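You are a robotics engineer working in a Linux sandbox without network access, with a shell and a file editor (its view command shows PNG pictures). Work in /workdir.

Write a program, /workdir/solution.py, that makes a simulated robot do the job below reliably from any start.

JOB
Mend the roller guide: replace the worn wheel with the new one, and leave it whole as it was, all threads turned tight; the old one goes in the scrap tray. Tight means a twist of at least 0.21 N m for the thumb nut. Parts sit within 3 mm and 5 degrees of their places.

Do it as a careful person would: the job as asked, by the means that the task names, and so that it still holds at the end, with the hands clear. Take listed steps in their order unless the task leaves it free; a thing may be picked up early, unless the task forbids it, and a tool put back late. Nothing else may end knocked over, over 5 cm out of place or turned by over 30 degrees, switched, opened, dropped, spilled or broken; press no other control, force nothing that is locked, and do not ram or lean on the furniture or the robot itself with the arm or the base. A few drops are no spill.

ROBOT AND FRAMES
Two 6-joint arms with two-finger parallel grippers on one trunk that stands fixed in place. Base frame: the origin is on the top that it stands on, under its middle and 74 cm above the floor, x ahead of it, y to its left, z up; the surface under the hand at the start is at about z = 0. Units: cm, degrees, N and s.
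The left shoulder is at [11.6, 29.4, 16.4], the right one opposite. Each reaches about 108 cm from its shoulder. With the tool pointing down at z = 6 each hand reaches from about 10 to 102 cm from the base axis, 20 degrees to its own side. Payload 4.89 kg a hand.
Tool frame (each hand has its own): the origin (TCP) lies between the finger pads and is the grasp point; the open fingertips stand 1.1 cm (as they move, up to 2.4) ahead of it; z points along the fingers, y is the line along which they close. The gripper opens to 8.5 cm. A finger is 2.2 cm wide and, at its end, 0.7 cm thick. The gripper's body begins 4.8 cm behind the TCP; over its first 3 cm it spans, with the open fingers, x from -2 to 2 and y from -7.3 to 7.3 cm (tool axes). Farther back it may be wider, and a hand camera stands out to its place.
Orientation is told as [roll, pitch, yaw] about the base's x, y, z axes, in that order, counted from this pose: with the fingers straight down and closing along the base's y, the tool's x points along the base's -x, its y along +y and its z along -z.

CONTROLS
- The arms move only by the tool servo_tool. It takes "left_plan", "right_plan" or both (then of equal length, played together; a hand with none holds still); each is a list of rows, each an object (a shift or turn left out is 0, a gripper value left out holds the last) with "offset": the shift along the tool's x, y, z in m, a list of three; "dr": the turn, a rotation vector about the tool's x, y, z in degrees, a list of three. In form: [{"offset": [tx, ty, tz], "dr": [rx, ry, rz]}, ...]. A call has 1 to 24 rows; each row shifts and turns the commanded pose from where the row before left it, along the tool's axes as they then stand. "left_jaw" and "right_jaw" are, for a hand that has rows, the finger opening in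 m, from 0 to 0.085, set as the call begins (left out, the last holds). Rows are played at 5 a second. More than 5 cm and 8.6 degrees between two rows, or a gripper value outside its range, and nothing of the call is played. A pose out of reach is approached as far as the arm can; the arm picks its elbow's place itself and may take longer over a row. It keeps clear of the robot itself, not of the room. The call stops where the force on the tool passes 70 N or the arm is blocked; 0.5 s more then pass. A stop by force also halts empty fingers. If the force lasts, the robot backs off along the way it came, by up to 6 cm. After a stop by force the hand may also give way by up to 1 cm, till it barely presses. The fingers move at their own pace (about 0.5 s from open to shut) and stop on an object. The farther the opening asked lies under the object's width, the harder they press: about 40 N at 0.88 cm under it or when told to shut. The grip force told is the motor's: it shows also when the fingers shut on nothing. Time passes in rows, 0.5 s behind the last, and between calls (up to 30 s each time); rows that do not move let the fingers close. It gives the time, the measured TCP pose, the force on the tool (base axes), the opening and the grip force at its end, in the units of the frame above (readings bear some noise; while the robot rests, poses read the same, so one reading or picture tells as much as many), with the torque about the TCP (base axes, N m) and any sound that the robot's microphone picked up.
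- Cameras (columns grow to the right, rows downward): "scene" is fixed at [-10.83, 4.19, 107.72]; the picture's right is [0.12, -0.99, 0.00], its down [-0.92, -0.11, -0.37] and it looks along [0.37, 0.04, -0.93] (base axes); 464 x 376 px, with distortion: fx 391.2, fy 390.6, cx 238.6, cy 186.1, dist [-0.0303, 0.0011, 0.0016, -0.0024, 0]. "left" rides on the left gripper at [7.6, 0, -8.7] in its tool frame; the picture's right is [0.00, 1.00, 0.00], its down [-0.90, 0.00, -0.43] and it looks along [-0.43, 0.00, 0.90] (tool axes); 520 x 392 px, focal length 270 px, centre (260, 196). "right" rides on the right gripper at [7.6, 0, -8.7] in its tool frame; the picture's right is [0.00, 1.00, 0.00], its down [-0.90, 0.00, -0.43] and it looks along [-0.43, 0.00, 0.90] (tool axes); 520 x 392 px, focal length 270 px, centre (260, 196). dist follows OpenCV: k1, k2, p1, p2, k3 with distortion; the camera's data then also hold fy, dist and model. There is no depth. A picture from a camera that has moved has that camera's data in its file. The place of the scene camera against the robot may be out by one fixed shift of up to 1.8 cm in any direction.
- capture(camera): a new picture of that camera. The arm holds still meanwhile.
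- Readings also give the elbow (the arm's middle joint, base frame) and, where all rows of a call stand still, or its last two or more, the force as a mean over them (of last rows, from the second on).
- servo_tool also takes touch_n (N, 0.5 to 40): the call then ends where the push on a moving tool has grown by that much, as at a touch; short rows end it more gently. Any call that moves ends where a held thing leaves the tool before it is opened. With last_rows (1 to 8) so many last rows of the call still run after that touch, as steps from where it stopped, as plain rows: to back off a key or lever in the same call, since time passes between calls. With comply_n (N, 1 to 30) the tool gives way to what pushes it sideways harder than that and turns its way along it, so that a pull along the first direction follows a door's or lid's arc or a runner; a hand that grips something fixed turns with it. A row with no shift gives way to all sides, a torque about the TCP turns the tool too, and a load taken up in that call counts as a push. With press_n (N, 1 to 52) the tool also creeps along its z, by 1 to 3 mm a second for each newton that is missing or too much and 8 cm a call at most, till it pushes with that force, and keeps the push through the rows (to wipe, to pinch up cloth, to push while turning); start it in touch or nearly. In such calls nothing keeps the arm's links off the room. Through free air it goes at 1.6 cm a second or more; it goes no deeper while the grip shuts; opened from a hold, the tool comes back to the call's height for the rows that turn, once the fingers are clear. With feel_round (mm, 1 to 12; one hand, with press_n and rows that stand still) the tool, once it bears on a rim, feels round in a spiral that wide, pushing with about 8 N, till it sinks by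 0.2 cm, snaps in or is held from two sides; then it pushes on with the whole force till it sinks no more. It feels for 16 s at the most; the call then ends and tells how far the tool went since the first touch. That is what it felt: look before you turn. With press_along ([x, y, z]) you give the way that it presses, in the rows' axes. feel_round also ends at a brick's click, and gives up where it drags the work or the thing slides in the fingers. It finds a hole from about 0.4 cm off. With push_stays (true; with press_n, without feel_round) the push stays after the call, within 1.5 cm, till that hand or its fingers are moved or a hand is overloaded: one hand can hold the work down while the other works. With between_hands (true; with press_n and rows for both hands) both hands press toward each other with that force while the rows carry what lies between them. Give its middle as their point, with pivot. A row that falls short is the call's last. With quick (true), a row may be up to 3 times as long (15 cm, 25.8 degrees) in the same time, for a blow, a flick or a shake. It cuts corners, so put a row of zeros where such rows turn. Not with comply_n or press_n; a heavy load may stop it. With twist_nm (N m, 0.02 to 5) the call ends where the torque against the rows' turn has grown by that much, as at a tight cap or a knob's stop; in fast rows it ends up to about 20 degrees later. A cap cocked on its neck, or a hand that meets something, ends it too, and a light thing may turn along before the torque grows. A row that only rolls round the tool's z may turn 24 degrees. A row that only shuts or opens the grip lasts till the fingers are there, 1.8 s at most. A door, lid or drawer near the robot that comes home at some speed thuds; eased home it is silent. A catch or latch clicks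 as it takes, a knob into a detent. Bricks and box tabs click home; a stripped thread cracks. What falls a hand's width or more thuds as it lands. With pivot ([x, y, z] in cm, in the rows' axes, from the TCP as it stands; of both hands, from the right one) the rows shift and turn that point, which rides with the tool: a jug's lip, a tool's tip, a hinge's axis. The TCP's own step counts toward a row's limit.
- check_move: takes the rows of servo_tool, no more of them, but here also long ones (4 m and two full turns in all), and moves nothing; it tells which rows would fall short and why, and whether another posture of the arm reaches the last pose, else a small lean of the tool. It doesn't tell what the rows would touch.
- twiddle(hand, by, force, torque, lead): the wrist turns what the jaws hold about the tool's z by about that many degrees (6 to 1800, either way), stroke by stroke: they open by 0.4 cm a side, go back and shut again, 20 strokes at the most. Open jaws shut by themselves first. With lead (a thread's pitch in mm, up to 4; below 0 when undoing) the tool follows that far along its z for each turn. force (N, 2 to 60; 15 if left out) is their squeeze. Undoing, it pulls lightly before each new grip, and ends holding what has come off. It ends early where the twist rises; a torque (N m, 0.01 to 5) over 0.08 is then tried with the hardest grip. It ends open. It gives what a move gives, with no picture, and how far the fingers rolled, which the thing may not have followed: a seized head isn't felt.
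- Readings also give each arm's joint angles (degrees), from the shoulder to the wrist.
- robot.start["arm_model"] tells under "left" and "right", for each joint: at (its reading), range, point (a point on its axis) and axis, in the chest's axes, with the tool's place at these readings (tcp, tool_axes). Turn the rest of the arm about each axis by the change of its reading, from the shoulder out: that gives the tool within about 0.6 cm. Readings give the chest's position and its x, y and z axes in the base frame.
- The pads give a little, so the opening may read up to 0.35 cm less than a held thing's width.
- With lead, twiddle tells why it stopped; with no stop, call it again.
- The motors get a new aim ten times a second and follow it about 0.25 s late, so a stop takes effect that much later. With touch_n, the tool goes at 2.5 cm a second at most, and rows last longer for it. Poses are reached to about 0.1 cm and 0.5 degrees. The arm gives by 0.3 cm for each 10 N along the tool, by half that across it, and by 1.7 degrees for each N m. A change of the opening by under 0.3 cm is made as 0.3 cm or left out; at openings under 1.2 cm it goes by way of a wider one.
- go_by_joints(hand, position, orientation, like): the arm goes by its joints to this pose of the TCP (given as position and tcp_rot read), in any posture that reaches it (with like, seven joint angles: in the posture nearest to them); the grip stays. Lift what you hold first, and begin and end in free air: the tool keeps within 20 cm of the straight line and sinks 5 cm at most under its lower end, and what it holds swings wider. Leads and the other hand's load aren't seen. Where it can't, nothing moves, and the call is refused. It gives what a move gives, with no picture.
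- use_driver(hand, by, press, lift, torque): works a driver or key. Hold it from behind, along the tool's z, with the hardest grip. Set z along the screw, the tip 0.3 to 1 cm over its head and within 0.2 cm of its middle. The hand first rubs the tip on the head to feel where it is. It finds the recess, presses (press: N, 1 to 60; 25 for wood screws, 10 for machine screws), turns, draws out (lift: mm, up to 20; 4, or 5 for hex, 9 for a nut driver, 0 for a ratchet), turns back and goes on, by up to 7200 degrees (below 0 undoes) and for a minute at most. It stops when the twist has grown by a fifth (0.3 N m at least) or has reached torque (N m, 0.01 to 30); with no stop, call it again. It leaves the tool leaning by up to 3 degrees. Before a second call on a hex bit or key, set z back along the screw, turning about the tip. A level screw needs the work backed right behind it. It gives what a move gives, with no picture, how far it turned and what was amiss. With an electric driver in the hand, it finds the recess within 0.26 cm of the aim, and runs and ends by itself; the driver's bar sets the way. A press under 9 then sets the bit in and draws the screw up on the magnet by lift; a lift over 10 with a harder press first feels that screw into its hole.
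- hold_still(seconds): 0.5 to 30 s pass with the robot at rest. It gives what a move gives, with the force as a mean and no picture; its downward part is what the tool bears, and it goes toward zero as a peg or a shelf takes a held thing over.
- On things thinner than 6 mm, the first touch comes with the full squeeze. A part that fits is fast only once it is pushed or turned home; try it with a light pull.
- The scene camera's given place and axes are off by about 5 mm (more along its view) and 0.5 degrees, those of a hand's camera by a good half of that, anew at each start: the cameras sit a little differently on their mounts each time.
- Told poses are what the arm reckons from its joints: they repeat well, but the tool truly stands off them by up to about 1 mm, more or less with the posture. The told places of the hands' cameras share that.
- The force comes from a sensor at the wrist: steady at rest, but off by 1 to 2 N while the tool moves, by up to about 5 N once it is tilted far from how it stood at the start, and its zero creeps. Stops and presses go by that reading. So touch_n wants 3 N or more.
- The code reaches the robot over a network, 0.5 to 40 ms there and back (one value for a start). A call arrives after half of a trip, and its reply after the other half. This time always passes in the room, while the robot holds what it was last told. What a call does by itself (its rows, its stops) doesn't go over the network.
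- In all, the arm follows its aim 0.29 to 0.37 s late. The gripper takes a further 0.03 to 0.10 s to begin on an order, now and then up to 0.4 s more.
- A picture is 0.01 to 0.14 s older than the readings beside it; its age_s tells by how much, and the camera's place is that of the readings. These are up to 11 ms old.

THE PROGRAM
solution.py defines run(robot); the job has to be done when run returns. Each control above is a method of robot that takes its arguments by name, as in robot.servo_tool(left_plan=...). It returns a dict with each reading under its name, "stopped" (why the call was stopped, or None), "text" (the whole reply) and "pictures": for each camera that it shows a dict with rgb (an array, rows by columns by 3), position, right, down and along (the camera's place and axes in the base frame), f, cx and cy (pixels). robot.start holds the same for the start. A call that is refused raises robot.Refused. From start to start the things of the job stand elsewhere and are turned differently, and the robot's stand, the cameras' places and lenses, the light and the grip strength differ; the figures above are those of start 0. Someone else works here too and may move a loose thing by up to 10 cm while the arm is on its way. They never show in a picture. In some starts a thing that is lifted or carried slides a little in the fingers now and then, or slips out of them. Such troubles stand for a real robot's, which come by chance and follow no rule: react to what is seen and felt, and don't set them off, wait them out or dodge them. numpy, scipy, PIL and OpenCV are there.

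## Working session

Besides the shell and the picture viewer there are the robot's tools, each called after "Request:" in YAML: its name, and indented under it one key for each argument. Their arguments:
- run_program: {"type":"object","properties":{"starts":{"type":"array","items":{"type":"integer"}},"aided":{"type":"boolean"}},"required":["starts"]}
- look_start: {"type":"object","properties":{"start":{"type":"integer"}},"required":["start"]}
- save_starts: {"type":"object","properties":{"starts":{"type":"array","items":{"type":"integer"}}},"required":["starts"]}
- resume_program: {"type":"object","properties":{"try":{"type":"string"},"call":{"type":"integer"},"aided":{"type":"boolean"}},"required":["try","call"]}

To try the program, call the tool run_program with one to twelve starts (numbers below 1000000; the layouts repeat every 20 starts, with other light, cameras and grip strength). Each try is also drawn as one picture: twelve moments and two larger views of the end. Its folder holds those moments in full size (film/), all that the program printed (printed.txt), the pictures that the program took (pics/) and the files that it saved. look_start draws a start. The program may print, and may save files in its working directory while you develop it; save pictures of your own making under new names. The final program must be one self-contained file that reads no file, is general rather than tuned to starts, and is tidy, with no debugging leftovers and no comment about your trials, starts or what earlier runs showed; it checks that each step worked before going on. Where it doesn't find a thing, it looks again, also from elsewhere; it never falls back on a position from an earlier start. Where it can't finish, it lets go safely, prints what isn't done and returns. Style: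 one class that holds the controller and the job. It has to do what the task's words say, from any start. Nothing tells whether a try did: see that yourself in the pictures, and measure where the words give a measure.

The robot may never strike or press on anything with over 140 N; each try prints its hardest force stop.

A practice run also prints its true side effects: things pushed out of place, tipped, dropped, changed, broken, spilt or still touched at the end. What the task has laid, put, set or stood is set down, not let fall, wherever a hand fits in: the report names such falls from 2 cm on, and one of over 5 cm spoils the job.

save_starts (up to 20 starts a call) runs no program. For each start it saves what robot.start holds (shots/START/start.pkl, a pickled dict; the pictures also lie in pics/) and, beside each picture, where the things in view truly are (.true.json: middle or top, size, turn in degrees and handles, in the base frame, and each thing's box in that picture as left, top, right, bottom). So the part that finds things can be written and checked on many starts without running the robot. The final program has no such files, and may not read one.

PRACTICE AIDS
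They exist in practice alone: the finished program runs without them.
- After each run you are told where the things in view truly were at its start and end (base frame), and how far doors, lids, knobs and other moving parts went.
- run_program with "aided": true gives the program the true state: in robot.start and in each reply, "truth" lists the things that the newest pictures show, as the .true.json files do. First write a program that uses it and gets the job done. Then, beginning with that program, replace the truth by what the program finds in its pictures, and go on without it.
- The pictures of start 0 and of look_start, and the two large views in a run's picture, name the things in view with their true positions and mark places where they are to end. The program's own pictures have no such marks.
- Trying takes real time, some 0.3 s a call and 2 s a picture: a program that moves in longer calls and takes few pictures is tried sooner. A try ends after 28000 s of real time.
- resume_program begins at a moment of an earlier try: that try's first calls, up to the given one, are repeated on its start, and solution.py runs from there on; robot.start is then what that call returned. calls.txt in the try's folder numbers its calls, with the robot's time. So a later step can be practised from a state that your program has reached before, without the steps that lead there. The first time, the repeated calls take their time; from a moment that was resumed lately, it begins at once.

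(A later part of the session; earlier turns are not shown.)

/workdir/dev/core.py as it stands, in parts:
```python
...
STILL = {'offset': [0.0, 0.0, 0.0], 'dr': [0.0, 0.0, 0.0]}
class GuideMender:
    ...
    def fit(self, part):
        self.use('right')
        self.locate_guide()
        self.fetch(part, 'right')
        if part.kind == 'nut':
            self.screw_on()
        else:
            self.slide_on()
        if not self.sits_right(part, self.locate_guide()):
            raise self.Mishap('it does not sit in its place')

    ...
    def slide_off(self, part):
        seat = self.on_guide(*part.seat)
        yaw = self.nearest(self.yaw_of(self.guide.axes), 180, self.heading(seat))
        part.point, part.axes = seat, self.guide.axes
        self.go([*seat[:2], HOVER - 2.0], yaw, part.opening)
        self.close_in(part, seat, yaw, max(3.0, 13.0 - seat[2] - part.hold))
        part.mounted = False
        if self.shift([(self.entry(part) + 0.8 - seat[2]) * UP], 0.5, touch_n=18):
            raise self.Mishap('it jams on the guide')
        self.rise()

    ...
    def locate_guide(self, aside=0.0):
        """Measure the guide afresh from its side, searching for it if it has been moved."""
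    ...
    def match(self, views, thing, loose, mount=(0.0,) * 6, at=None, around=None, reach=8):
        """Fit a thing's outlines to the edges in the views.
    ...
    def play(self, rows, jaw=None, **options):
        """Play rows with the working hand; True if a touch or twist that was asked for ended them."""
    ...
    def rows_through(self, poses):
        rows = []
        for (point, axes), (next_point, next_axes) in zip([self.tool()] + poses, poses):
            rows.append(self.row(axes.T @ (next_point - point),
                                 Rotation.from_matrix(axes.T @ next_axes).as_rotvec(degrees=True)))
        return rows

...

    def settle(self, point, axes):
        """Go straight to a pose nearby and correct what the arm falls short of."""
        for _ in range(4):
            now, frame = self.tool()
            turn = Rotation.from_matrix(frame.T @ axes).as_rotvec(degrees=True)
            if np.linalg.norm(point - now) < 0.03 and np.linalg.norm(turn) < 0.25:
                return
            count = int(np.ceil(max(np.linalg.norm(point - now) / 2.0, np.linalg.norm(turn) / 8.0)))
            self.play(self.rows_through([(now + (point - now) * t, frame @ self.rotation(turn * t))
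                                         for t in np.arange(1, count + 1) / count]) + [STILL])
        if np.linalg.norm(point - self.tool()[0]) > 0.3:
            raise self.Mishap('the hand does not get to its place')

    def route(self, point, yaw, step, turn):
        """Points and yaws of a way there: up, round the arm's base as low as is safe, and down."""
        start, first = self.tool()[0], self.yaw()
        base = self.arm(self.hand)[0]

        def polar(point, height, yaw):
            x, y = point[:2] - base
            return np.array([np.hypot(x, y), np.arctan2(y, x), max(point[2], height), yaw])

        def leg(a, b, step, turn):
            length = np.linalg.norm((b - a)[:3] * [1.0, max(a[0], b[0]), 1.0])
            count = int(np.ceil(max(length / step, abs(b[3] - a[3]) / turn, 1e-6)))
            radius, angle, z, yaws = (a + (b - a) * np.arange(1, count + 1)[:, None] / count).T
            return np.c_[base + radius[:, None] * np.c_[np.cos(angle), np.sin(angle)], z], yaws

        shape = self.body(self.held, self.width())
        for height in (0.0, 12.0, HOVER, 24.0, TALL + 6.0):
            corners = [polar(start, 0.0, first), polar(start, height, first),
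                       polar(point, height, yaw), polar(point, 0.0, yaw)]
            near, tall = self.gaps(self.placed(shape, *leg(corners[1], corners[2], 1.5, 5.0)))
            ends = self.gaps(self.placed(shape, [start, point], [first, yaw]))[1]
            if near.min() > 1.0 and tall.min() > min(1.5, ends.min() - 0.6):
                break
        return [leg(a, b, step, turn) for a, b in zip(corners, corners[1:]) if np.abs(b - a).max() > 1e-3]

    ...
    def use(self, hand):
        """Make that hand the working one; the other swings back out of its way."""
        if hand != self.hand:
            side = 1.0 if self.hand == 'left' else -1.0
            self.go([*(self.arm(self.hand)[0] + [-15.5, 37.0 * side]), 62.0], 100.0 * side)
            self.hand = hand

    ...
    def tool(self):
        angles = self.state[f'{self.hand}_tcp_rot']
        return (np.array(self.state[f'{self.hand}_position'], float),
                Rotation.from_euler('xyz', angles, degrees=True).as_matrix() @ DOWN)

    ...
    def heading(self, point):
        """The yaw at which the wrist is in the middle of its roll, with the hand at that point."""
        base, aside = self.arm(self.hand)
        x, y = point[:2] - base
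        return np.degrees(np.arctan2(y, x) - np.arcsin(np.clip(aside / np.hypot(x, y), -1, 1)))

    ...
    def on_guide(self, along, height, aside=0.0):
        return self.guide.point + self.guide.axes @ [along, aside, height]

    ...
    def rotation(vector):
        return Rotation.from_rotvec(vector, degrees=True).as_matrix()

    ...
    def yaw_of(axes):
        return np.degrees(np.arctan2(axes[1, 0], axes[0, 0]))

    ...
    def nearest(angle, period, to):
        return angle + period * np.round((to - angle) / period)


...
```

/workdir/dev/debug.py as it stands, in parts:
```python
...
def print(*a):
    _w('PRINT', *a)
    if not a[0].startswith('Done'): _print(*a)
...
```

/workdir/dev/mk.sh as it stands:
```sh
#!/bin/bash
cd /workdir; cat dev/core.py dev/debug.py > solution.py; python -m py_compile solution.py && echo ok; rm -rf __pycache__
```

Request:
run_program:
  starts: [7]
  aided: true

```text
start 7: the program ran to its end; ended at 273 s after 150 calls; force stops 0; side effects: none; picture: runs/009_start7/film.png
truly, at the start (base frame, cm): wheel middle [31.5, 12.4, 3.0], turned -90.0 degrees; wheel middle [31.5, 12.4, 7.0], turned -90.0 degrees; wheel middle [42.5, 22.4, 1.1], turned 74.0 degrees; wheel middle [31.5, 5.0, 7.0], turned -90.0 degrees; wheel middle [31.5, -2.4, 3.0], turned -90.0 degrees; wheel middle [31.5, -2.4, 7.0], turned -90.0 degrees; tie bar middle [31.5, 5.0, 8.8], turned -90.0 degrees; thumb nut middle [31.5, 18.2, 10.6], turned -90.0 degrees; thumb nut middle [31.5, -8.2, 10.6], turned -90.0 degrees; worn wheel middle [31.5, 5.0, 3.0], turned -90.0 degrees; scrap top [33.4, -24.2, 0.4], turned -69.0 degrees; leaflet middle [55.3, -4.2, 13.3], turned -93.0 degrees; tape measure middle [69.0, -47.0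, 3.3], turned -70.0 degrees; scrap tray middle [33.4, -24.2, 1.8], turned -69.0 degrees; guide base middle [31.5, 5.0, 5.1], turned -90.0 degrees
truly, at the end (base frame, cm): wheel middle [31.4, 12.4, 3.0], turned -90.0 degrees; wheel middle [31.4, 12.4, 7.0], turned -90.0 degrees; wheel middle [42.5, 22.4, 1.1], turned 74.0 degrees; wheel middle [31.4, -2.4, 3.0], turned -90.0 degrees; tie bar middle [31.4, 5.0, 8.8], turned -90.0 degrees; thumb nut middle [14.0, 14.8, 1.2], turned -16.0 degrees; thumb nut middle [11.6, -14.0, 1.2], turned -50.0 degrees; guide base middle [31.4, 5.0, 5.1], turned -90.0 degrees
With the thumb nut 2: it slipped out of the fingers.
e)
       ~~~~~~~^^^^^^^^^^^^^^^^^
  File "solution.py", line 915, in go
    for points, yaws in self.route(point, yaw, 4.4, 7.8):
                        ~~~~~~~~~~^^^^^^^^^^^^^^^^^^^^^^
  File "solution.py", line 904, in route
    near, tall = self.gaps(self.placed(shape, *leg(corners[1], corners[2], 1.5, 5.0)))
                 ~~~~~~~~~^^^^^^^^^^^^^^^^^^^^^^^^^^^^^^^^^^^^^^^^^^^^^^^^^^^^^^^^^^^^
  File "solution.py", line 464, in gaps
    aside = self.outside(thing, points, at=place)
  File "solution.py", line 428, in outside
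    local = (points[..., :2] - point[:2]) @ axes[:2, :2]
                                            ~~~~^^^^^^^^
TypeError: 'NoneType' object is not subscriptable
```

```bash
cd /workdir/runs/009_start7; ls . pics; cut -c1-220 log.txt | sed -n 1,400p
```

```text
.:
calls.txt
film
film.png
log.txt
pics
printed.txt
solution.py

pics:
000_left.json
000_left.png
000_right.json
000_right.png
000_scene.json
000_scene.png
012_right.json
012_right.png
016_right.json
016_right.png
019_right.json
019_right.png
023_right.json
023_right.png
026_right.json
026_right.png
030_right.json
030_right.png
033_right.json
033_right.png
037_right.json
037_right.png
041_right.json
041_right.png
110_right.json
110_right.png
118_right.json
118_right.png
  # 1 1.1 l 2  [49.83, 25.77, 42.04] [0.0, 0.0, 0.0] F [-0.1, 0.1, -0.3] T [-0.01, -0.02, -0.01] w 8.52 0.1  
  # 2 2.0 l 1  [49.84, 25.77, 42.05] [0.0, 0.0, 0.0] F [0.06, -0.02, -0.12] T [0.02, 0.0, 0.0] w 8.52 0.1  
  # 3 3.5 r 4  [61.84, -20.24, 42.0] [0.0, 0.0, 0.0] F [-1.0, -0.8, 0.6] T [0.1, -0.14, 0.0] w 8.52 0.0  
  # 4 4.4 r 1  [61.84, -20.24, 42.02] [0.0, 0.1, 0.0] F [-0.76, -0.59, 0.58] T [0.05, -0.14, 0.0] w 8.52 0.1  
  # 5 9.8 l 24  [-2.84, 81.58, 60.51] [-0.1, 0.2, 92.2] F [0.1, 0.3, -0.4] T [-0.03, 0.02, 0.0] w 8.52 0.0  
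  # 6 10.9 l 2  [-9.48, 78.9, 62.07] [-0.2, 0.0, 99.9] F [0.9, 0.3, 0.0] T [-0.03, 0.14, 0.0] w 8.52 0.1  
  # 7 11.8 l 1  [-9.47, 78.91, 62.06] [0.0, 0.0, 99.9] F [0.55, 0.42, -0.15] T [-0.07, -0.01, 0.0] w 8.52 0.0  
  # 8 14.5 r 10  [33.01, 4.94, 40.03] [-0.1, -0.1, 0.0] F [-0.7, -0.9, 0.1] T [0.15, -0.1, -0.01] w 8.52 0.2  
  # 9 15.4 r 1  [33.02, 4.93, 40.04] [-0.1, 0.0, 0.0] F [-0.42, -0.88, 0.14] T [0.16, -0.04, -0.01] w 8.52 0.0  
  # 10 capture
   > match roller guide [31.75  4.98  0.  ] [ 0.    0.   89.88] 0.71
   > sight roller guide True [31.75  4.98  0.  ] 89.88
   > match scrap tray [ 33.9  -24.17   0.  ] [  0.     0.   112.04] 0.45
   > sight scrap tray True [ 33.9  -24.17   0.  ] 112.04
   > match new wheel [86.52 -9.28  0.  ] [ 0.  0. 90.] 0.21
   > match new wheel [42.78 22.31  0.  ] [ 0.  0. 90.] 0.95
   > sight new wheel True [42.78 22.31  0.  ] 90.0
  # 11 21.0 r 24  [28.01, 5.04, 40.01] [0.1, -0.1, 179.9] F [0.2, -0.5, 0.4] T [0.08, 0.03, -0.01] w 8.52 0.0  
  # 12 21.9 r 1  [28.01, 5.04, 40.03] [0.1, -0.1, 179.8] F [0.18, -0.31, 0.3] T [0.05, 0.02, -0.01] w 8.52 0.2  
  # 13 capture
calibrate 
  # 14 23.6 r 5  [31.79, 5.06, 21.04] [-0.2, -0.1, -179.7] F [-0.6, 0.2, 0.1] T [-0.01, -0.09, 0.0] w 8.52 0.2  
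  # 15 24.5 r 1  [31.73, 5.06, 20.96] [-0.3, 0.0, -179.7] F [-0.23, 0.47, 1.02] T [-0.08, -0.08, -0.01] w 8.52 0.0  
  # 16 capture
  # 17 27.6 r 12  [31.76, 4.89, 20.98] [0.1, 0.2, 89.8] F [-0.3, 0.3, 0.5] T [-0.03, -0.03, -0.01] w 8.52 0.0  
  # 18 28.5 r 1  [31.76, 4.89, 20.98] [0.1, 0.2, 89.9] F [-0.37, 0.31, 0.46] T [-0.09, -0.01, -0.01] w 8.52 0.0  
  # 19 capture
  # 20 30.0 r 4  [31.84, 18.17, 17.54] [-0.4, 0.1, 89.9] F [0.0, -0.7, 0.4] T [0.1, -0.01, -0.01] w 8.52 0.1  
  # 21 30.9 r 1  [31.84, 18.18, 17.54] [-0.4, -0.1, 89.8] F [-0.14, -0.7, 0.29] T [0.08, -0.04, 0.0] w 8.52 0.1  
  # 22 capture
  # 23 34.0 r 12  [26.75, 5.09, 21.02] [0.1, 0.1, 0.0] F [0.0, -0.6, -0.4] T [0.09, 0.01, -0.02] w 8.52 0.1  
  # 24 34.9 r 1  [26.75, 5.09, 21.02] [0.0, 0.1, -0.5] F [0.19, -0.39, -0.5] T [0.06, 0.05, -0.01] w 8.52 0.1  
  # 25 capture
  # 26 38.0 r 12  [31.72, 4.91, 21.02] [-0.3, 0.2, -90.0] F [-0.4, 0.1, -0.1] T [-0.03, -0.07, -0.01] w 8.52 0.0  
  # 27 38.9 r 1  [31.71, 4.91, 21.02] [-0.3, 0.1, -89.9] F [-0.58, 0.09, -0.03] T [-0.08, -0.11, 0.0] w 8.52 0.0  
  # 28 capture
  # 29 40.4 r 4  [31.77, -8.17, 17.53] [0.3, -0.1, -89.9] F [-0.3, 0.0, 0.1] T [-0.01, -0.04, 0.0] w 8.52 0.0  
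  # 30 41.3 r 1  [31.76, -8.16, 17.54] [0.3, -0.3, -89.9] F [-0.13, 0.18, -0.15] T [-0.02, -0.01, 0.0] w 8.52 0.0  
  # 31 capture
   > match roller guide [31.43  4.91  0.  ] [ 0.    0.   89.95] 0.49 [ 0.04 -0.06 -0.4   0.16 -0.1  -0.18]
   > tread_shades [1.   1.   0.26 0.97 1.03 1.  ]
   > choose_spot tie bar (array([17.5,  5.5,  0. ]), np.float64(89.95483106849748))
   > choose_spot upper wheel (array([32.5, 29.5,  0. ]), np.float64(134.95483106849747))
   > choose_spot spacer (array([ 20.5, -15.5,   0. ]), np.float64(89.95483106849748))
   > choose_spot thumb nut 1 (array([ 11.5, -14. ,   0. ]), np.float64(89.95483106849748))
   > choose_spot thumb nut 2 (array([10., 13.,  0.]), np.float64(134.95483106849747))
set_aside thumb nut 1 
locate_guide 
  # 32 45.0 r 12  [31.47, 4.89, 21.04] [-0.1, 0.1, -0.3] F [-0.2, -0.2, -0.2] T [0.01, -0.03, 0.0] w 8.52 0.2  
  # 33 45.9 r 1  [31.48, 4.87, 21.05] [0.0, 0.1, -0.4] F [-0.31, -0.23, 0.06] T [0.06, -0.05, -0.01] w 8.52 0.1  
  # 34 capture
   > match roller guide [31.38  4.9   0.  ] [ 0.    0.   90.01] 0.51
   > sight roller guide True [31.38  4.9   0.  ] 90.01
unscrew thumb nut 1 
  # 35 50.1 r 17 {'right_jaw': 0.046} [31.47, -8.25, 16.9] [-0.3, 0.3, -130.3] F [-0.2, 0.6, 0.8] T [-0.09, -0.01, 0.01] w 4.6 0.1  
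  # 36 51.0 r 1  [31.48, -8.24, 16.9] [-0.2, 0.2, -130.2] F [-0.54, 0.63, 0.89] T [-0.11, -0.09, 0.01] w 4.6 0.1  
close_in thumb nut 1 [31.38 -8.3   9.4 ] -130.49407841713384 3.0 
  # 37 52.0 r 2  [31.37, -8.37, 15.55] [0.1, -0.1, -130.7] F [-0.1, -0.2, 0.6] T [0.03, -0.02, 0.0] w 4.6 0.0  
  # 38 53.1 r 2  [31.37, -8.24, 15.44] [0.1, -0.1, -130.7] F [0.4, -0.4, 0.8] T [0.06, 0.04, 0.01] w 4.6 0.1  
  # 39 54.2 r 2  [31.35, -8.33, 15.55] [-0.2, 0.2, -130.2] F [0.3, -0.1, 0.8] T [0.0, 0.05, 0.0] w 4.6 0.1  
  # 40 55.3 r 2  [31.36, -8.32, 15.55] [0.1, -0.1, -130.2] F [-0.3, -0.1, 0.8] T [0.01, -0.04, -0.01] w 4.6 0.0  
  # 41 56.4 r 2  [31.36, -8.32, 15.55] [0.1, -0.1, -130.2] F [-0.21, 0.13, 0.73] T [-0.03, -0.02, -0.01] w 4.6 0.0  
  # 42 58.5 r 7 {'touch_n': 8} [31.42, -8.33, 12.41] [0.1, -0.1, -130.2] F [0.2, -0.4, 0.6] T [0.06, 0.04, 0.02] w 4.6 0.0  
  # 43 60.2 r 1 {'right_jaw': np.float64(0.024000000000000004)} [31.4, -8.32, 12.43] [0.1, -0.1, -130.5] F [-0.1, -0.09, 1.04] T [0.03, 0.05, -0.02] w 3.12 33.6  
  # 44 61.3 r 2  [31.4, -8.32, 12.43] [0.1, -0.1, -130.5] F [0.36, -0.23, 0.8] T [0.04, 0.05, -0.02] w 3.12 33.8  
   > ease False
  # 45 65.8 r 19  [31.38, -8.28, 12.53] [0.2, -0.2, -160.4] F [-0.2, 3.7, -0.6] T [-0.05, -0.04, -0.03] w 3.12 33.8  
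  # 46 66.9 r 2  [31.38, -8.28, 12.53] [0.2, -0.2, -160.3] F [-0.21, 3.45, -0.37] T [0.0, -0.08, -0.03] w 3.12 33.9  
  # 47 68.3 r 4  [31.38, -8.28, 12.53] [0.2, -0.2, -160.5] F [0.63, 1.15, -6.0] T [0.02, -0.04, 0.03] w 3.12 33.8  
   > holds_fast True
  # 48 69.9 r 1 {'right_jaw': 0.043} [31.38, -8.28, 12.53] [0.2, -0.2, -160.5] F [-0.19, -0.29, -0.8] T [0.04, -0.01, -0.02] w 4.36 0.1  
  # 49 73.5 r 15  [31.39, -8.33, 12.5] [0.1, -0.1, -130.5] F [0.2, 0.2, 0.6] T [-0.04, 0.02, -0.01] w 4.36 0.1  
  # 50 75.3 r 1 {'right_jaw': np.float64(0.024000000000000004)} [31.37, -8.31, 12.51] [0.1, -0.1, -130.5] F [-0.34, 0.16, 0.96] T [-0.01, -0.02, 0.01] w 3.08 33.9  
  # 51 78.8 r 14  [31.36, -8.26, 12.62] [0.1, -0.2, -160.3] F [-2.6, 2.5, 0.3] T [0.01, 0.01, -0.03] w 3.08 33.9  
  # 52 79.9 r 2  [31.36, -8.26, 12.62] [0.1, -0.2, -160.1] F [-2.57, 2.69, 0.25] T [-0.07, -0.09, -0.03] w 3.08 34.2  
  # 53 81.3 r 4  [31.36, -8.25, 12.62] [0.1, -0.3, -160.2] F [-2.28, 1.16, -4.33] T [-0.06, -0.03, 0.03] w 3.08 33.7  
   > holds_fast True
  # 54 82.8 r 1 {'right_jaw': 0.043} [31.36, -8.25, 12.62] [0.1, -0.3, -160.2] F [0.14, -0.17, -0.17] T [0.01, 0.07, -0.02] w 4.32 0.0  
  # 55 86.5 r 15  [31.42, -8.28, 12.62] [-0.2, -0.1, -130.4] F [-0.3, 0.1, 0.5] T [-0.03, -0.06, 0.0] w 4.32 0.0  
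  # 56 88.3 r 1 {'right_jaw': np.float64(0.024000000000000004)} [31.41, -8.27, 12.64] [-0.1, -0.1, -130.4] F [-0.37, 0.21, 0.77] T [-0.05, -0.08, 0.0] w 3.12 33.3  
  # 57 91.9 r 14  [31.43, -8.27, 12.77] [-0.2, -0.1, -160.3] F [-0.3, 3.4, -0.1] T [0.01, -0.08, -0.03] w 3.12 33.7  
  # 58 93.0 r 2  [31.43, -8.27, 12.77] [-0.2, 0.0, -160.2] F [-0.01, 3.79, -0.09] T [-0.02, -0.04, -0.03] w 3.12 33.6  
  # 59 94.4 r 4  [31.43, -8.27, 12.78] [-0.2, 0.0, -160.2] F [1.83, 5.33, -7.84] T [-0.03, -0.16, -0.03] w 3.12 34.0  
   > holds_fast True
  # 60 95.9 r 1 {'right_jaw': 0.043} [31.43, -8.27, 12.77] [-0.2, 0.0, -160.1] F [-0.19, 0.26, -0.2] T [-0.04, -0.07, -0.01] w 4.36 0.0  
  # 61 99.7 r 15  [31.42, -8.32, 12.79] [0.1, 0.1, -130.3] F [-0.4, -0.4, -0.1] T [0.06, -0.05, 0.0] w 4.36 0.0  
  # 62 101.5 r 1 {'right_jaw': np.float64(0.024000000000000004)} [31.39, -8.3, 12.81] [0.2, 0.1, -130.4] F [-1.05, 0.18, 0.01] T [0.03, -0.05, -0.02] w 3.12 34.0  
  # 63 105.0 r 14  [31.36, -8.26, 12.92] [0.2, -0.1, -160.5] F [-4.0, 2.9, 1.0] T [-0.06, 0.0, -0.03] w 3.12 33.6  
  # 64 106.0 r 2  [31.36, -8.26, 12.92] [0.2, -0.2, -160.3] F [-4.17, 2.99, 0.68] T [-0.09, -0.03, -0.03] w 3.12 33.9  
  # 65 107.5 r 4  [31.36, -8.26, 12.92] [0.3, -0.1, -160.6] F [0.52, 1.39, -7.79] T [-0.11, -0.02, 0.04] w 3.12 33.5  
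   > holds_fast True
  # 66 109.0 r 1 {'right_jaw': 0.043} [31.36, -8.25, 12.92] [0.3, -0.1, -160.6] F [-0.76, -0.01, -0.32] T [-0.01, -0.12, 0.0] w 4.36 0.0  
  # 67 112.7 r 15  [31.41, -8.3, 12.93] [0.0, -0.2, -130.4] F [-0.7, -0.4, -0.6] T [0.05, -0.09, -0.01] w 4.36 0.0  
  # 68 114.5 r 1 {'right_jaw': np.float64(0.024000000000000004)} [31.38, -8.28, 12.95] [0.0, -0.2, -130.4] F [-0.56, 0.13, -0.19] T [0.06, 0.0, 0.0] w 3.08 34.5  
  # 69 118.0 r 14  [31.35, -8.25, 13.07] [0.0, -0.3, -160.7] F [0.5, 0.4, -0.1] T [0.02, 0.01, -0.04] w 3.08 34.1  
  # 70 119.0 r 2  [31.35, -8.25, 13.07] [0.0, -0.3, -160.7] F [0.06, -0.32, 0.25] T [-0.01, -0.05, -0.02] w 3.08 33.8  
  # 71 120.5 r 4  [31.35, -8.25, 13.07] [0.0, -0.3, -160.7] F [1.12, 0.46, -7.8] T [0.06, -0.02, -0.02] w 3.08 34.2  
   > holds_fast True
  # 72 122.0 r 1 {'right_jaw': 0.043} [31.35, -8.24, 13.07] [0.0, -0.3, -160.7] F [-0.18, -0.27, -0.56] T [-0.04, -0.01, -0.01] w 4.36 0.0  
  # 73 125.7 r 15  [31.44, -8.27, 13.06] [-0.2, -0.2, -130.6] F [-0.5, 0.0, -0.6] T [-0.02, -0.07, -0.01] w 4.36 0.1  
  # 74 127.5 r 1 {'right_jaw': np.float64(0.024000000000000004)} [31.42, -8.26, 13.08] [-0.1, -0.1, -130.6] F [-1.22, 2.84, -0.08] T [-0.05, -0.08, -0.01] w 3.12 33.5  
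  # 75 131.0 r 14  [31.39, -8.26, 13.19] [-0.1, -0.1, -160.6] F [-0.5, 4.6, -0.6] T [-0.12, 0.0, -0.03] w 3.12 33.7  
  # 76 132.1 r 2  [31.39, -8.26, 13.19] [-0.1, -0.1, -160.5] F [-0.59, 4.67, -0.26] T [-0.15, -0.01, 0.02] w 3.12 33.2  
  # 77 133.6 r 4  [31.39, -8.26, 13.19] [-0.1, -0.1, -160.5] F [1.26, 6.09, -8.07] T [-0.03, -0.05, -0.02] w 3.12 33.7  
   > holds_fast True
  # 78 135.1 r 1 {'right_jaw': 0.043} [31.39, -8.25, 13.19] [-0.1, -0.1, -160.5] F [-0.43, 0.62, -0.2] T [-0.04, -0.05, -0.01] w 4.36 0.1  
  # 79 138.9 r 15  [31.4, -8.34, 13.21] [-0.2, -0.1, -130.4] F [-0.9, 0.5, 0.1] T [-0.09, -0.13, 0.0] w 4.36 0.1  
  # 80 140.6 r 1 {'right_jaw': np.float64(0.024000000000000004)} [31.35, -8.29, 13.23] [-0.2, -0.1, -130.4] F [-2.63, -0.09, 1.21] T [0.36, 0.27, -0.01] w 3.12 33.7  
  # 81 144.1 r 14  [31.37, -8.27, 13.32] [0.0, -0.4, -160.4] F [-2.9, 0.6, 0.6] T [-0.02, 0.02, 0.01] w 3.12 34.3  
  # 82 145.2 r 2  [31.37, -8.27, 13.32] [0.0, -0.3, -160.3] F [-2.71, 0.5, 0.43] T [-0.01, 0.05, 0.01] w 3.12 34.2  
  # 83 146.7 r 4  [31.38, -8.27, 13.61] [0.0, -0.2, -160.5] F [0.0, -0.17, -0.22] T [0.04, -0.01, -0.01] w 3.12 33.6  
   > holds_fast False
  # 84 147.8 r 2  [31.38, -8.37, 18.01] [0.0, -0.2, -160.6] F [-1.2, 0.4, -1.1] T [-0.07, -0.18, -0.01] w 3.12 33.6  
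park 
  # 85 check every row is in reach
  # 86 151.5 r 15  [11.49, -14.0, 14.97] [0.1, 0.1, 90.2] F [0.7, 0.2, 0.1] T [-0.04, 0.1, -0.01] w 3.12 34.4  
  # 87 152.3 r 1  [11.5, -14.0, 14.97] [0.1, 0.1, 90.2] F [0.91, 0.04, 0.1] T [-0.02, 0.14, -0.01] w 3.12 34.0  
  # 88 capture
     TRUE held thumb nut [-0.   -0.    1.97] tilt 0 yaw -50.0
   > spot_is_free True
set_down 0.0 
  # 89 153.9 r 4  [11.57, -14.03, 5.62] [0.1, 0.1, 90.2] F [-0.3, 0.3, 0.9] T [-0.05, -0.02, 0.0] w 3.12 34.1  
  # 90 156.6 r 12 {'touch_n': 4} [11.53, -13.99, 3.12] [0.1, 0.1, 90.2] F [-0.7, 0.6, 1.4] T [-0.05, -0.15, 0.0] w 3.12 33.4 STOP 
  # 91 157.7 r 1 {'right_jaw': 0.046} [11.53, -13.99, 3.11] [0.1, 0.1, 90.2] F [-0.8, 0.63, 0.72] T [-0.11, -0.12, 0.0] w 4.56 0.0  
  # 92 159.0 r 3  [11.53, -14.03, 9.0] [0.0, 0.0, 90.2] F [-0.4, -0.5, 0.6] T [0.06, -0.06, -0.02] w 4.56 0.1  
PRINT Done: take off the thumb nut 1.
set_aside thumb nut 2 
locate_guide 
  # 93 162.1 r 12  [31.38, 4.94, 21.05] [0.2, 0.0, 179.5] F [-0.4, 1.0, 0.2] T [-0.14, -0.06, -0.01] w 4.56 0.0  
  # 94 163.0 r 1  [31.38, 4.94, 21.04] [0.1, 0.1, 179.9] F [-0.38, 0.71, 0.59] T [-0.14, -0.03, -0.01] w 4.56 0.2  
  # 95 capture
   > match roller guide [31.37  4.89  0.  ] [ 0.    0.   89.82] 0.49
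   > sight roller guide True [31.37  4.89  0.  ] 89.82
unscrew thumb nut 2 
  # 96 168.5 r 24  [31.68, 13.15, 18.43] [0.0, -0.2, -3.1] F [0.4, 0.3, 0.2] T [-0.05, 0.03, 0.0] w 4.56 0.0  
  # 97 172.0 r 14  [31.46, 18.04, 16.92] [0.0, 0.0, -109.7] F [0.2, -0.3, 0.3] T [0.01, 0.04, -0.03] w 4.56 0.1  
  # 98 172.9 r 1  [31.46, 18.04, 16.92] [0.0, 0.0, -109.7] F [0.1, -0.57, 0.4] T [-0.01, 0.0, -0.03] w 4.56 0.0  
close_in thumb nut 2 [31.41 18.09  9.4 ] -109.76176714032982 3.0 
  # 99 174.0 r 2  [31.48, 18.11, 15.46] [0.0, 0.0, -109.7] F [0.0, 0.2, 1.2] T [-0.04, 0.0, -0.01] w 4.56 0.1  
  # 100 175.0 r 2  [31.37, 18.09, 15.45] [0.0, 0.0, -109.7] F [-0.2, -0.2, 1.1] T [0.01, -0.02, 0.0] w 4.56 0.1  
  # 101 176.1 r 2  [31.37, 18.12, 15.55] [0.0, 0.0, -109.7] F [-0.5, -0.3, 0.6] T [0.03, -0.07, -0.01] w 4.56 0.1  
  # 102 177.2 r 2  [31.47, 18.1, 15.56] [0.0, 0.0, -109.7] F [-0.3, -0.1, 0.6] T [0.02, -0.04, -0.01] w 4.56 0.1  
  # 103 178.3 r 2  [31.47, 18.1, 15.56] [0.0, 0.0, -109.7] F [-0.42, -0.29, 0.55] T [0.01, -0.1, -0.01] w 4.56 0.1  
  # 104 180.4 r 7 {'touch_n': 8} [31.48, 18.06, 12.46] [0.0, 0.0, -109.7] F [0.0, 0.7, 0.8] T [-0.11, 0.01, -0.01] w 4.56 0.1  
  # 105 181.4 r 1 {'right_jaw': np.float64(0.024000000000000004)} [31.43, 18.07, 12.47] [-0.1, 0.0, -110.1] F [-1.16, 0.57, 1.06] T [-0.06, 0.02, 0.0] w 3.12 33.5  
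  # 106 182.5 r 2  [31.43, 18.07, 12.47] [-0.1, 0.0, -110.1] F [-0.46, 0.43, 0.88] T [-0.03, 0.0, -0.01] w 3.12 33.7  
   > ease False
  # 107 187.0 r 19  [31.38, 18.07, 12.58] [-0.1, -0.1, -139.9] F [-2.5, 0.2, 1.3] T [-0.1, -0.02, -0.03] w 3.12 34.1  
  # 108 188.1 r 2  [31.39, 18.07, 12.58] [-0.1, -0.1, -139.8] F [-2.62, 0.09, 1.25] T [-0.11, 0.01, -0.03] w 3.12 33.9  
  # 109 189.6 r 4  [31.39, 18.07, 12.58] [-0.1, -0.1, -139.8] F [-2.52, 1.53, -3.25] T [-0.05, -0.05, 0.0] w 3.12 33.8  
   > holds_fast True
  # 110 191.1 r 1 {'right_jaw': 0.043} [31.39, 18.07, 12.58] [-0.1, -0.1, -139.8] F [-0.27, 0.47, 0.13] T [-0.05, -0.02, -0.01] w 4.36 0.1  
  # 111 194.8 r 15  [31.5, 18.09, 12.52] [0.0, -0.1, -109.9] F [-0.3, 0.1, 0.4] T [-0.03, -0.04, -0.01] w 4.36 0.0  
  # 112 195.8 r 1 {'right_jaw': np.float64(0.024000000000000004)} [31.44, 18.13, 12.57] [-0.1, -0.1, -110.0] F [-1.65, 1.19, 0.32] T [-0.01, -0.04, -0.02] w 3.08 33.6  
  # 113 199.3 r 14  [31.45, 18.1, 12.67] [-0.2, 0.0, -140.3] F [-0.2, 4.7, 0.1] T [-0.16, 0.01, -0.04] w 3.08 33.5  
  # 114 200.4 r 2  [31.45, 18.1, 12.67] [-0.2, 0.0, -140.2] F [-0.19, 4.51, 0.13] T [-0.1, -0.02, -0.04] w 3.08 34.2  
  # 115 201.9 r 4  [31.45, 18.1, 12.68] [-0.2, 0.0, -140.2] F [0.55, 6.41, -6.09] T [-0.06, -0.01, -0.04] w 3.08 33.6  
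   > holds_fast True
  # 116 203.4 r 1 {'right_jaw': 0.043} [31.45, 18.1, 12.68] [-0.2, -0.1, -140.2] F [-0.14, 0.6, 0.08] T [-0.06, -0.02, -0.01] w 4.32 0.0  
  # 117 207.1 r 15  [31.47, 18.07, 12.66] [0.0, 0.0, -109.9] F [-0.7, 0.9, 0.5] T [-0.15, -0.09, -0.01] w 4.32 0.1  
  # 118 208.8 r 1 {'right_jaw': np.float64(0.024000000000000004)} [31.42, 18.09, 12.68] [-0.1, 0.0, -109.8] F [-3.24, 0.27, 0.8] T [-0.03, -0.1, 0.03] w 3.12 33.5  
  # 119 212.3 r 14  [31.38, 18.1, 12.79] [-0.1, 0.0, -139.8] F [-3.2, 2.7, 0.2] T [0.01, -0.13, -0.03] w 3.12 33.3  
  # 120 213.4 r 2  [31.38, 18.1, 12.79] [-0.1, 0.0, -139.7] F [-3.19, 2.77, 0.38] T [0.03, -0.11, -0.03] w 3.12 33.4  
  # 121 214.9 r 4  [31.38, 18.1, 12.79] [-0.1, -0.1, -139.7] F [-2.93, 1.53, -5.83] T [0.03, -0.17, 0.01] w 3.12 33.5  
   > holds_fast True
  # 122 216.4 r 1 {'right_jaw': 0.043} [31.38, 18.1, 12.79] [-0.1, 0.0, -139.7] F [-0.7, 0.18, 0.16] T [-0.02, -0.1, 0.0] w 4.36 0.1  
  # 123 220.1 r 15  [31.51, 18.11, 12.84] [0.0, -0.2, -109.9] F [-0.8, 0.6, 0.3] T [-0.11, -0.1, -0.01] w 4.36 0.0  
  # 124 221.8 r 1 {'right_jaw': np.float64(0.024000000000000004)} [31.45, 18.16, 12.86] [-0.1, -0.1, -110.0] F [-1.58, 2.58, 0.56] T [-0.05, -0.04, -0.02] w 3.12 33.5  
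  # 125 225.3 r 14  [31.44, 18.14, 12.97] [-0.1, -0.1, -140.4] F [-0.2, 3.5, 0.1] T [0.02, 0.02, -0.04] w 3.12 33.4  
  # 126 226.4 r 2  [31.44, 18.14, 12.97] [0.0, -0.1, -140.1] F [-0.64, 3.72, -0.02] T [0.0, -0.01, 0.01] w 3.12 33.7  
  # 127 227.9 r 4  [31.44, 18.14, 12.97] [-0.1, -0.1, -140.1] F [0.02, 4.8, -4.49] T [0.02, -0.04, 0.01] w 3.12 33.3  
   > holds_fast True
  # 128 229.4 r 1 {'right_jaw': 0.043} [31.44, 18.14, 12.97] [0.0, -0.1, -140.1] F [-0.49, 0.12, -0.27] T [0.01, -0.09, 0.0] w 4.36 0.1  
  # 129 233.1 r 15  [31.45, 18.05, 12.97] [0.0, -0.1, -110.0] F [-0.7, -0.3, 0.4] T [0.01, -0.07, -0.01] w 4.36 0.1  
  # 130 234.8 r 1 {'right_jaw': np.float64(0.024000000000000004)} [31.4, 18.09, 12.99] [-0.1, -0.1, -110.0] F [-3.53, -0.17, 0.75] T [0.01, -0.09, -0.01] w 3.08 33.7  
  # 131 238.3 r 14  [31.37, 18.09, 13.09] [0.0, -0.1, -139.9] F [-3.6, 3.0, 0.9] T [-0.09, -0.15, -0.04] w 3.08 33.9  
  # 132 239.4 r 2  [31.37, 18.09, 13.09] [-0.1, -0.1, -139.8] F [-3.53, 2.98, 0.89] T [-0.12, -0.15, -0.05] w 3.08 34.0  
  # 133 240.8 r 4  [31.37, 18.1, 13.09] [0.0, -0.2, -139.8] F [-3.21, 1.61, -4.0] T [-0.01, -0.17, -0.01] w 3.08 33.5  
   > holds_fast True
  # 134 242.4 r 1 {'right_jaw': 0.043} [31.36, 18.1, 13.09] [0.0, -0.2, -139.7] F [-1.2, 0.11, -0.25] T [-0.01, -0.18, -0.01] w 4.32 0.2  
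  # 135 246.0 r 15  [31.5, 18.11, 13.08] [0.0, -0.1, -109.7] F [-0.4, -0.3, 0.2] T [0.02, -0.04, -0.01] w 4.32 0.1  
  # 136 247.8 r 1 {'right_jaw': np.float64(0.024000000000000004)} [31.41, 18.13, 13.11] [0.0, 0.0, -109.8] F [-1.78, 1.72, 0.02] T [0.05, -0.1, -0.01] w 3.12 33.7  
  # 137 251.4 r 14  [31.41, 18.13, 13.21] [-0.1, -0.1, -140.0] F [-3.6, 3.1, 0.3] T [-0.04, -0.02, -0.03] w 3.12 34.0  
  # 138 252.5 r 2  [31.41, 18.13, 13.21] [-0.1, -0.1, -139.9] F [-3.69, 3.64, -0.25] T [-0.03, -0.04, -0.02] w 3.12 33.7  
  # 139 253.9 r 4  [31.41, 18.13, 13.21] [-0.1, -0.1, -139.9] F [-2.75, 5.2, -6.57] T [-0.1, -0.15, 0.0] w 3.12 33.8  
   > holds_fast True
  # 140 255.4 r 1 {'right_jaw': 0.043} [31.41, 18.13, 13.21] [-0.1, -0.1, -139.9] F [-0.55, 0.45, -0.35] T [-0.03, -0.03, -0.01] w 4.28 0.1  
  # 141 259.1 r 15  [31.5, 18.04, 13.24] [0.0, 0.0, -109.8] F [-0.4, 0.4, 0.6] T [-0.06, -0.06, -0.01] w 4.28 0.0  
  # 142 260.9 r 1 {'right_jaw': np.float64(0.024000000000000004)} [31.41, 18.1, 13.23] [0.0, -0.1, -109.8] F [-2.37, 0.03, 0.95] T [0.01, 0.0, 0.02] w 3.12 33.6  
  # 143 264.4 r 14  [31.44, 18.11, 13.38] [-0.2, -0.2, -139.7] F [-3.0, 0.7, 0.4] T [-0.08, -0.03, -0.01] w 3.12 33.9  
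  # 144 265.4 r 2  [31.43, 18.11, 13.38] [-0.2, 0.0, -139.8] F [-1.76, 0.58, 0.4] T [-0.08, -0.12, -0.01] w 3.12 34.0  
  # 145 266.9 r 4  [31.43, 18.1, 13.63] [-0.1, 0.0, -139.8] F [-0.44, 0.08, -0.14] T [-0.02, -0.04, -0.01] w 3.12 34.2  
   > holds_fast False
  # 146 268.0 r 2  [31.45, 18.03, 17.98] [-0.1, 0.0, -139.8] F [0.3, 0.7, -0.1] T [-0.1, 0.04, -0.03] w 3.12 34.1  
park 
  # 147 check every row is in reach
  # 148 271.0 r 11  [10.11, 13.19, 14.97] [-0.2, -0.1, 135.5] F [0.1, 0.5, 0.0] T [-0.09, 0.03, -0.02] w 2.44 0.1 STOP ['heard: thud', 'stopped in row 11 (right hand): the held thing left the tool; the commanded pose is 
PRINT With the thumb nut 2: it slipped out of the fingers.
back_off 
  # 149 272.1 r 1 {'right_jaw': 0.0344} [10.11, 13.19, 14.96] [-0.1, -0.1, 135.4] F [0.11, 0.31, -0.09] T [-0.05, 0.08, -0.01] w 3.44 0.1  
  # 150 273.2 r 2  [10.09, 13.19, 17.97] [-0.2, -0.1, 135.4] F [-0.3, 0.4, 0.4] T [-0.05, -0.04, -0.01] w 3.44 0.1  
set_aside thumb nut 2 
Traceback (most recent call last):
  File "solution.py", line 1096, in run
    m.run()
    ~~~~~^^
  File "solution.py", line 70, in run
    self.persist(action, part)
    ~~~~~~~~~~~~^^^^^^^^^^^^^^
  File "solution.py", line 100, in persist
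    return action(part)
  File "solution.py", line 1076, in g
    r = f(self, *a, **k)
  File "solution.py", line 110, in set_aside
    if part.mounted or not self.find(part):
                           ~~~~~~~~~^^^^^^
  File "solution.py", line 549, in find
    if any(self.sight(view, thing) for source in (views, self.lookouts()) for view in source):
       ~~~^^^^^^^^^^^^^^^^^^^^^^^^^^^^^^^^^^^^^^^^^^^^^^^^^^^^^^^^^^^^^^^^^^^^^^^^^^^^^^^^^^^
  File "solution.py", line 549, in <genexpr>
    if any(self.sight(view, thing) for source in (views, self.lookouts()) for view in source):
                                                                                      ^^^^^^
  File "solution.py", line 548, in <genexpr>
    if self.go(point, yaw, 8.5) is None)
       ~~~~~~~^^^^^^^^^^^^^^^^^
  File "solution.py", line 915, in go
    for points, yaws in self.route(point, yaw, 4.4, 7.8):
                        ~~~~~~~~~~^^^^^^^^^^^^^^^^^^^^^^
  File "solution.py", line 904, in route
    near, tall = self.gaps(self.placed(shape, *leg(corners[1], corners[2], 1.5, 5.0)))
                 ~~~~~~~~~^^^^^^^^^^^^^^^^^^^^^^^^^^^^^^^^^^^^^^^^^^^^^^^^^^^^^^^^^^^^
  File "solution.py", line 464, in gaps
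    aside = self.outside(thing, points, at=place)
  File "solution.py", line 428, in outside
    local = (points[..., :2] - point[:2]) @ axes[:2, :2]
                                            ~~~~^^^^^^^^
TypeError: 'NoneType' object is not subscriptable
```

View /workdir/runs/009_start7/film.png

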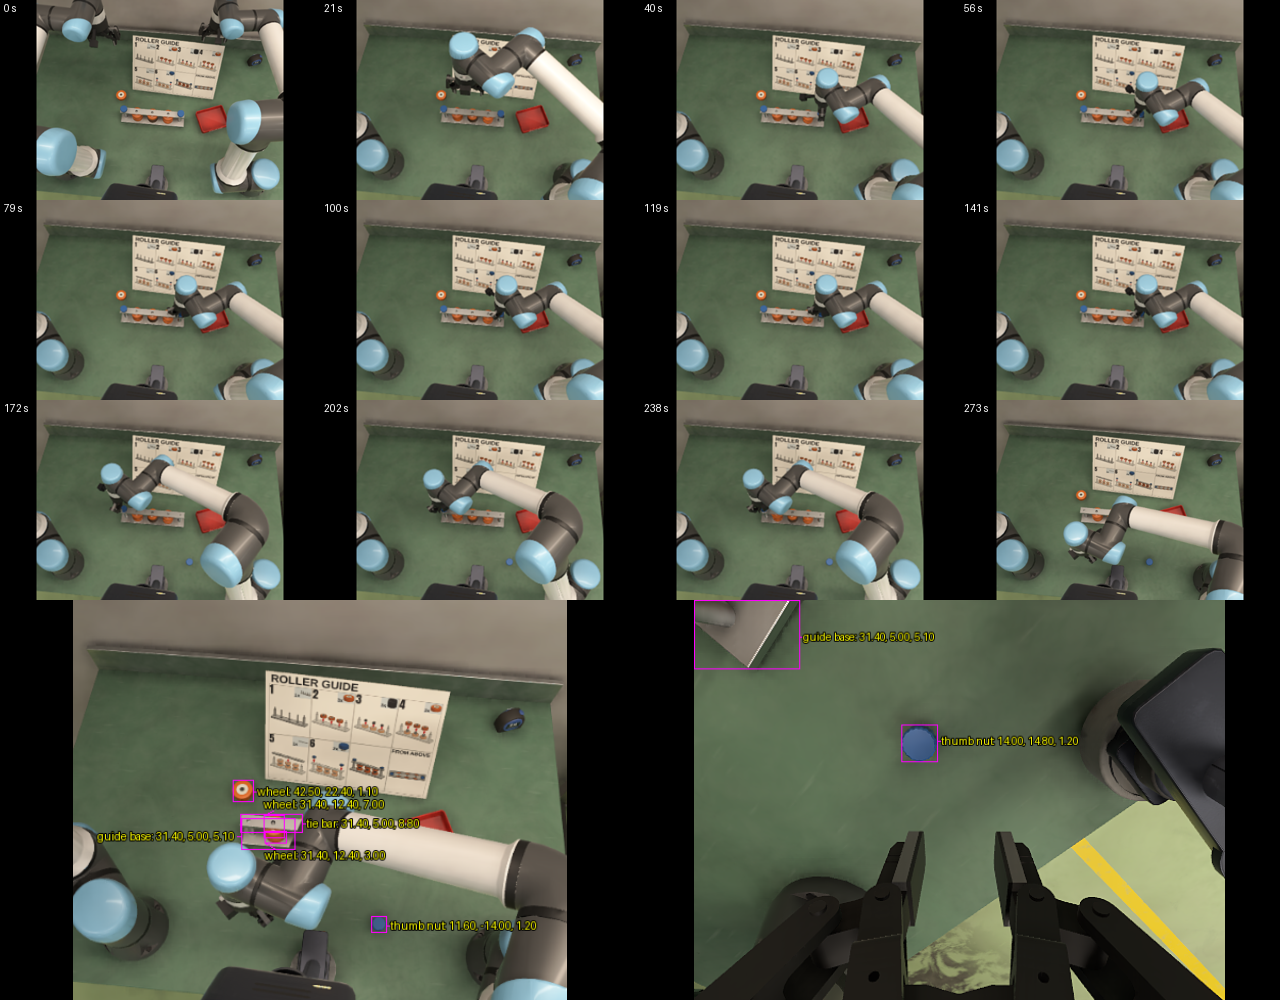

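```bash
cd /workdir/dev; python - <<'E'
s=open('core.py').read()
s=s.replace("""            self.locate_guide()
            self.use(hand)
            return""","""            self.locate_guide()
            self.use(hand)
            part.point, part.axes = self.on_guide(*part.seat), self.guide.axes
            return""")
s=s.replace("""        seat = self.on_guide(*part.seat)
        yaw = self.nearest(self.yaw_of(self.guide.axes), 180, self.heading(seat))
        part.point, part.axes = seat, self.guide.axes
""","""        seat = part.point
        yaw = self.nearest(self.yaw_of(self.guide.axes), 180, self.heading(seat))
""")
old=s[s.index("    def settle(self"):s.index("    def route(self")]
new='''    def settle(self, point, axes):
        """Go straight to a pose nearby and correct what the arm falls short of."""
        for share in (1.0, 0.7, 0.7, 0.7, 0.7):
            now, frame = self.tool()
            turn = Rotation.from_matrix(frame.T @ axes).as_rotvec(degrees=True)
            if np.linalg.norm((point - now) * [1, 1, 0.5]) < 0.05 and np.linalg.norm(turn) < 0.35:
                return
            count = int(np.ceil(max(np.linalg.norm(point - now) / 2.0, np.linalg.norm(turn) / 8.0)))
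            self.play(self.rows_through([(now + (point - now) * t, frame @ self.rotation(turn * t))
                                         for t in share * np.arange(1, count + 1) / count]) + [STILL] * 2)
        if np.linalg.norm(point - self.tool()[0]) > 0.3:
            raise self.Mishap('the hand does not get to its place')

'''
s=s.replace(old,new)
open('core.py','w').write(s)
E
cat > lg.py <<'E'
#!/usr/bin/env python3
"""lg.py run [from_pattern [n]] : compact log"""
import sys,re,glob
d=sorted(glob.glob('/workdir/runs/*'+sys.argv[1]))[-1]
L=open(d+'/log.txt').read().split('\n')
def c(l): return re.sub(r"np\.float64|right_|'|\s+(?=\s)|0{6,}\d|9{6,}\d",'',l).replace(', ',',')[:230]
if len(sys.argv)==2:
    print('\n'.join(c(l) for l in L if not l.startswith('  #') and '> match' not in l and not re.match(r'locate_guide|close_in|set_down|   > (ease False|holds_fast True|sight roller guide True|spot_is_free True)',l) or 'STOP [' in l or 'heard' in l))
else:
    a=sys.argv[2]; n=int(sys.argv[3]) if len(sys.argv)>3 else 30; k=int(sys.argv[4]) if len(sys.argv)>4 else 0
    i=[j for j,l in enumerate(L) if re.search(a,l)][k]
    print('\n'.join(c(l) for l in (L[i:i+n] if n>0 else L[max(0,i+n):i+2])))
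E
chmod +x lg.py; ./mk.sh
```

```text
ok
```

Request:
run_program:
  starts: [7,1,0]
  aided: true

```text
start 7: the program ran to its end; ended at 1478 s after 1115 calls; force stops 0; side effects: none; picture: runs/010_start7/film.png
truly, at the start (base frame, cm): wheel middle [31.5, 12.4, 3.0], turned -90.0 degrees; wheel middle [31.5, 12.4, 7.0], turned -90.0 degrees; wheel middle [42.5, 22.4, 1.1], turned 74.0 degrees; wheel middle [31.5, 5.0, 7.0], turned -90.0 degrees; wheel middle [31.5, -2.4, 3.0], turned -90.0 degrees; wheel middle [31.5, -2.4, 7.0], turned -90.0 degrees; tie bar middle [31.5, 5.0, 8.8], turned -90.0 degrees; thumb nut middle [31.5, 18.2, 10.6], turned -90.0 degrees; thumb nut middle [31.5, -8.2, 10.6], turned -90.0 degrees; worn wheel middle [31.5, 5.0, 3.0], turned -90.0 degrees; scrap top [33.4, -24.2, 0.4], turned -69.0 degrees; leaflet middle [55.3, -4.2, 13.3], turned -93.0 degrees; tape measure middle [69.0, -47.0, 3.3], turned -70.0 degrees; scrap tray middle [33.4, -24.2, 1.8], turned -69.0 degrees; guide base middle [31.5, 5.0, 5.1], turned -90.0 degrees
truly, at the end (base frame, cm): wheel middle [31.3, 12.3, 3.0], turned -90.0 degrees; wheel middle [31.3, 12.3, 7.0], turned -91.0 degrees; wheel middle [31.2, 4.9, 3.0], turned -151.0 degrees; wheel middle [31.2, 4.9, 7.0], turned -90.0 degrees; wheel middle [31.1, -2.5, 3.0], turned -91.0 degrees; wheel middle [31.2, -2.5, 7.0], turned -91.0 degrees; tie bar middle [31.3, 4.9, 8.8], turned -91.0 degrees; thumb nut middle [31.4, 18.1, 10.6], turned 43.0 degrees; thumb nut middle [31.1, -8.3, 10.6], turned 10.0 degrees; worn wheel middle [33.4, -24.3, 1.5], turned -171.0 degrees; scrap top [33.4, -24.2, 0.4], turned -69.0 degrees; guide base middle [31.3, 4.9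, 5.1], turned -91.0 degrees; leaflet middle [55.3, -4.2, 13.3], turned -93.0 degrees; scrap tray middle [33.4, -24.2, 1.8], turned -69.0 degrees
The guide is mended.

start 1: the program ran to its end; ended at 1657 s after 1289 calls; force stops 0; side effects: none; picture: runs/010_start1/film.png
truly, at the start (base frame, cm): wheel middle [26.5, 12.4, 3.0], turned -90.0 degrees; black spacer middle [26.5, 12.4, 5.0], turned -90.0 degrees; wheel middle [26.5, 12.4, 7.0], turned -90.0 degrees; wheel middle [35.1, 19.1, 1.1], turned 40.0 degrees; wheel middle [26.5, 5.0, 7.0], turned -90.0 degrees; wheel middle [26.5, -2.4, 3.0], turned -90.0 degrees; wheel middle [26.5, -2.4, 7.0], turned -90.0 degrees; tie bar middle [26.5, 5.0, 8.8], turned -90.0 degrees; thumb nut middle [26.5, 18.2, 10.6], turned -90.0 degrees; thumb nut middle [26.5, -8.2, 10.6], turned -90.0 degrees; worn wheel middle [26.5, 5.0, 3.0], turned -90.0 degrees; leaflet middle [53.8, -0.2, 13.3], turned -98.0 degrees; tape measure middle [64.0, -47.0, 3.3], turned -70.0 degrees; scrap tray middle [22.5, -22.8, 1.8], turned -102.0 degrees
truly, at the end (base frame, cm): wheel middle [26.5, 12.4, 3.0], turned -91.0 degrees; wheel middle [26.5, 12.4, 7.0], turned -91.0 degrees; wheel middle [26.4, 4.9, 3.0], turned -94.0 degrees; black spacer middle [26.4, 5.0, 5.0], turned -91.0 degrees; wheel middle [26.3, 5.0, 7.0], turned -91.0 degrees; wheel middle [26.3, -2.4, 3.0], turned -91.0 degrees; wheel middle [26.3, -2.4, 7.0], turned -91.0 degrees; tie bar middle [26.4, 4.9, 8.8], turned -91.0 degrees; thumb nut middle [26.5, 18.2, 10.6], turned 4.0 degrees; thumb nut middle [26.2, -8.2, 10.6], turned 2.0 degrees; worn wheel middle [22.2, -22.8, 1.5], turned -30.0 degrees; scrap top [22.5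, -22.8, 0.4], turned -102.0 degrees; guide base middle [26.4, 5.0, 5.1], turned -91.0 degrees; leaflet middle [53.8, -0.2, 13.3], turned -98.0 degrees; scrap tray middle [22.5, -22.8, 1.8], turned -102.0 degrees
The guide is mended.

start 0: the program ran to its end; ended at 1020 s after 686 calls; force stops 0; side effects: none; picture: runs/010_start0/film.png
truly, at the start (base frame, cm): wheel middle [26.5, 17.4, 3.0], turned -90.0 degrees; wheel middle [26.5, 17.4, 7.0], turned -90.0 degrees; wheel middle [26.5, 10.0, 7.0], turned -90.0 degrees; wheel middle [26.5, 2.6, 3.0], turned -90.0 degrees; wheel middle [26.5, 2.6, 7.0], turned -90.0 degrees; tie bar middle [26.5, 10.0, 8.8], turned -90.0 degrees; thumb nut middle [26.5, 23.2, 10.6], turned -90.0 degrees; thumb nut middle [26.5, -3.2, 10.6], turned -90.0 degrees; worn wheel middle [26.5, 10.0, 3.0], turned -90.0 degrees; scrap top [19.8, -21.6, 0.4], turned -93.0 degrees; leaflet middle [48.3, 18.3, 13.3], turned -75.0 degrees; guide base middle [26.5, 10.0, 5.1], turned -90.0 degrees
truly, at the end (base frame, cm): wheel middle [26.5, 17.4, 3.0], turned -90.0 degrees; wheel middle [26.5, 17.4, 7.0], turned -90.0 degrees; wheel middle [26.4, 10.0, 3.0], turned -7.0 degrees; black spacer middle [26.4, 10.0, 5.0], turned -90.0 degrees; wheel middle [26.4, 10.0, 7.0], turned 4.0 degrees; wheel middle [26.4, 2.6, 3.0], turned -90.0 degrees; wheel middle [26.4, 2.6, 7.0], turned -90.0 degrees; tie bar middle [26.4, 10.0, 8.8], turned -90.0 degrees; thumb nut middle [26.5, 23.2, 10.6], turned 21.0 degrees; thumb nut middle [26.4, -3.2, 10.6], turned 15.0 degrees; worn wheel middle [19.4, -21.5, 1.5], turned -30.0 degrees; scrap top [19.8, -21.6, 0.4], turned -93.0 degrees; guide base middle [26.4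, 10.0, 5.1], turned -90.0 degrees; leaflet middle [48.3, 18.3, 13.3], turned -75.0 degrees; scrap tray middle [19.8, -21.6, 1.8], turned -93.0 degrees
With the upper wheel: the fingers did not get it.
The guide is mended.
```

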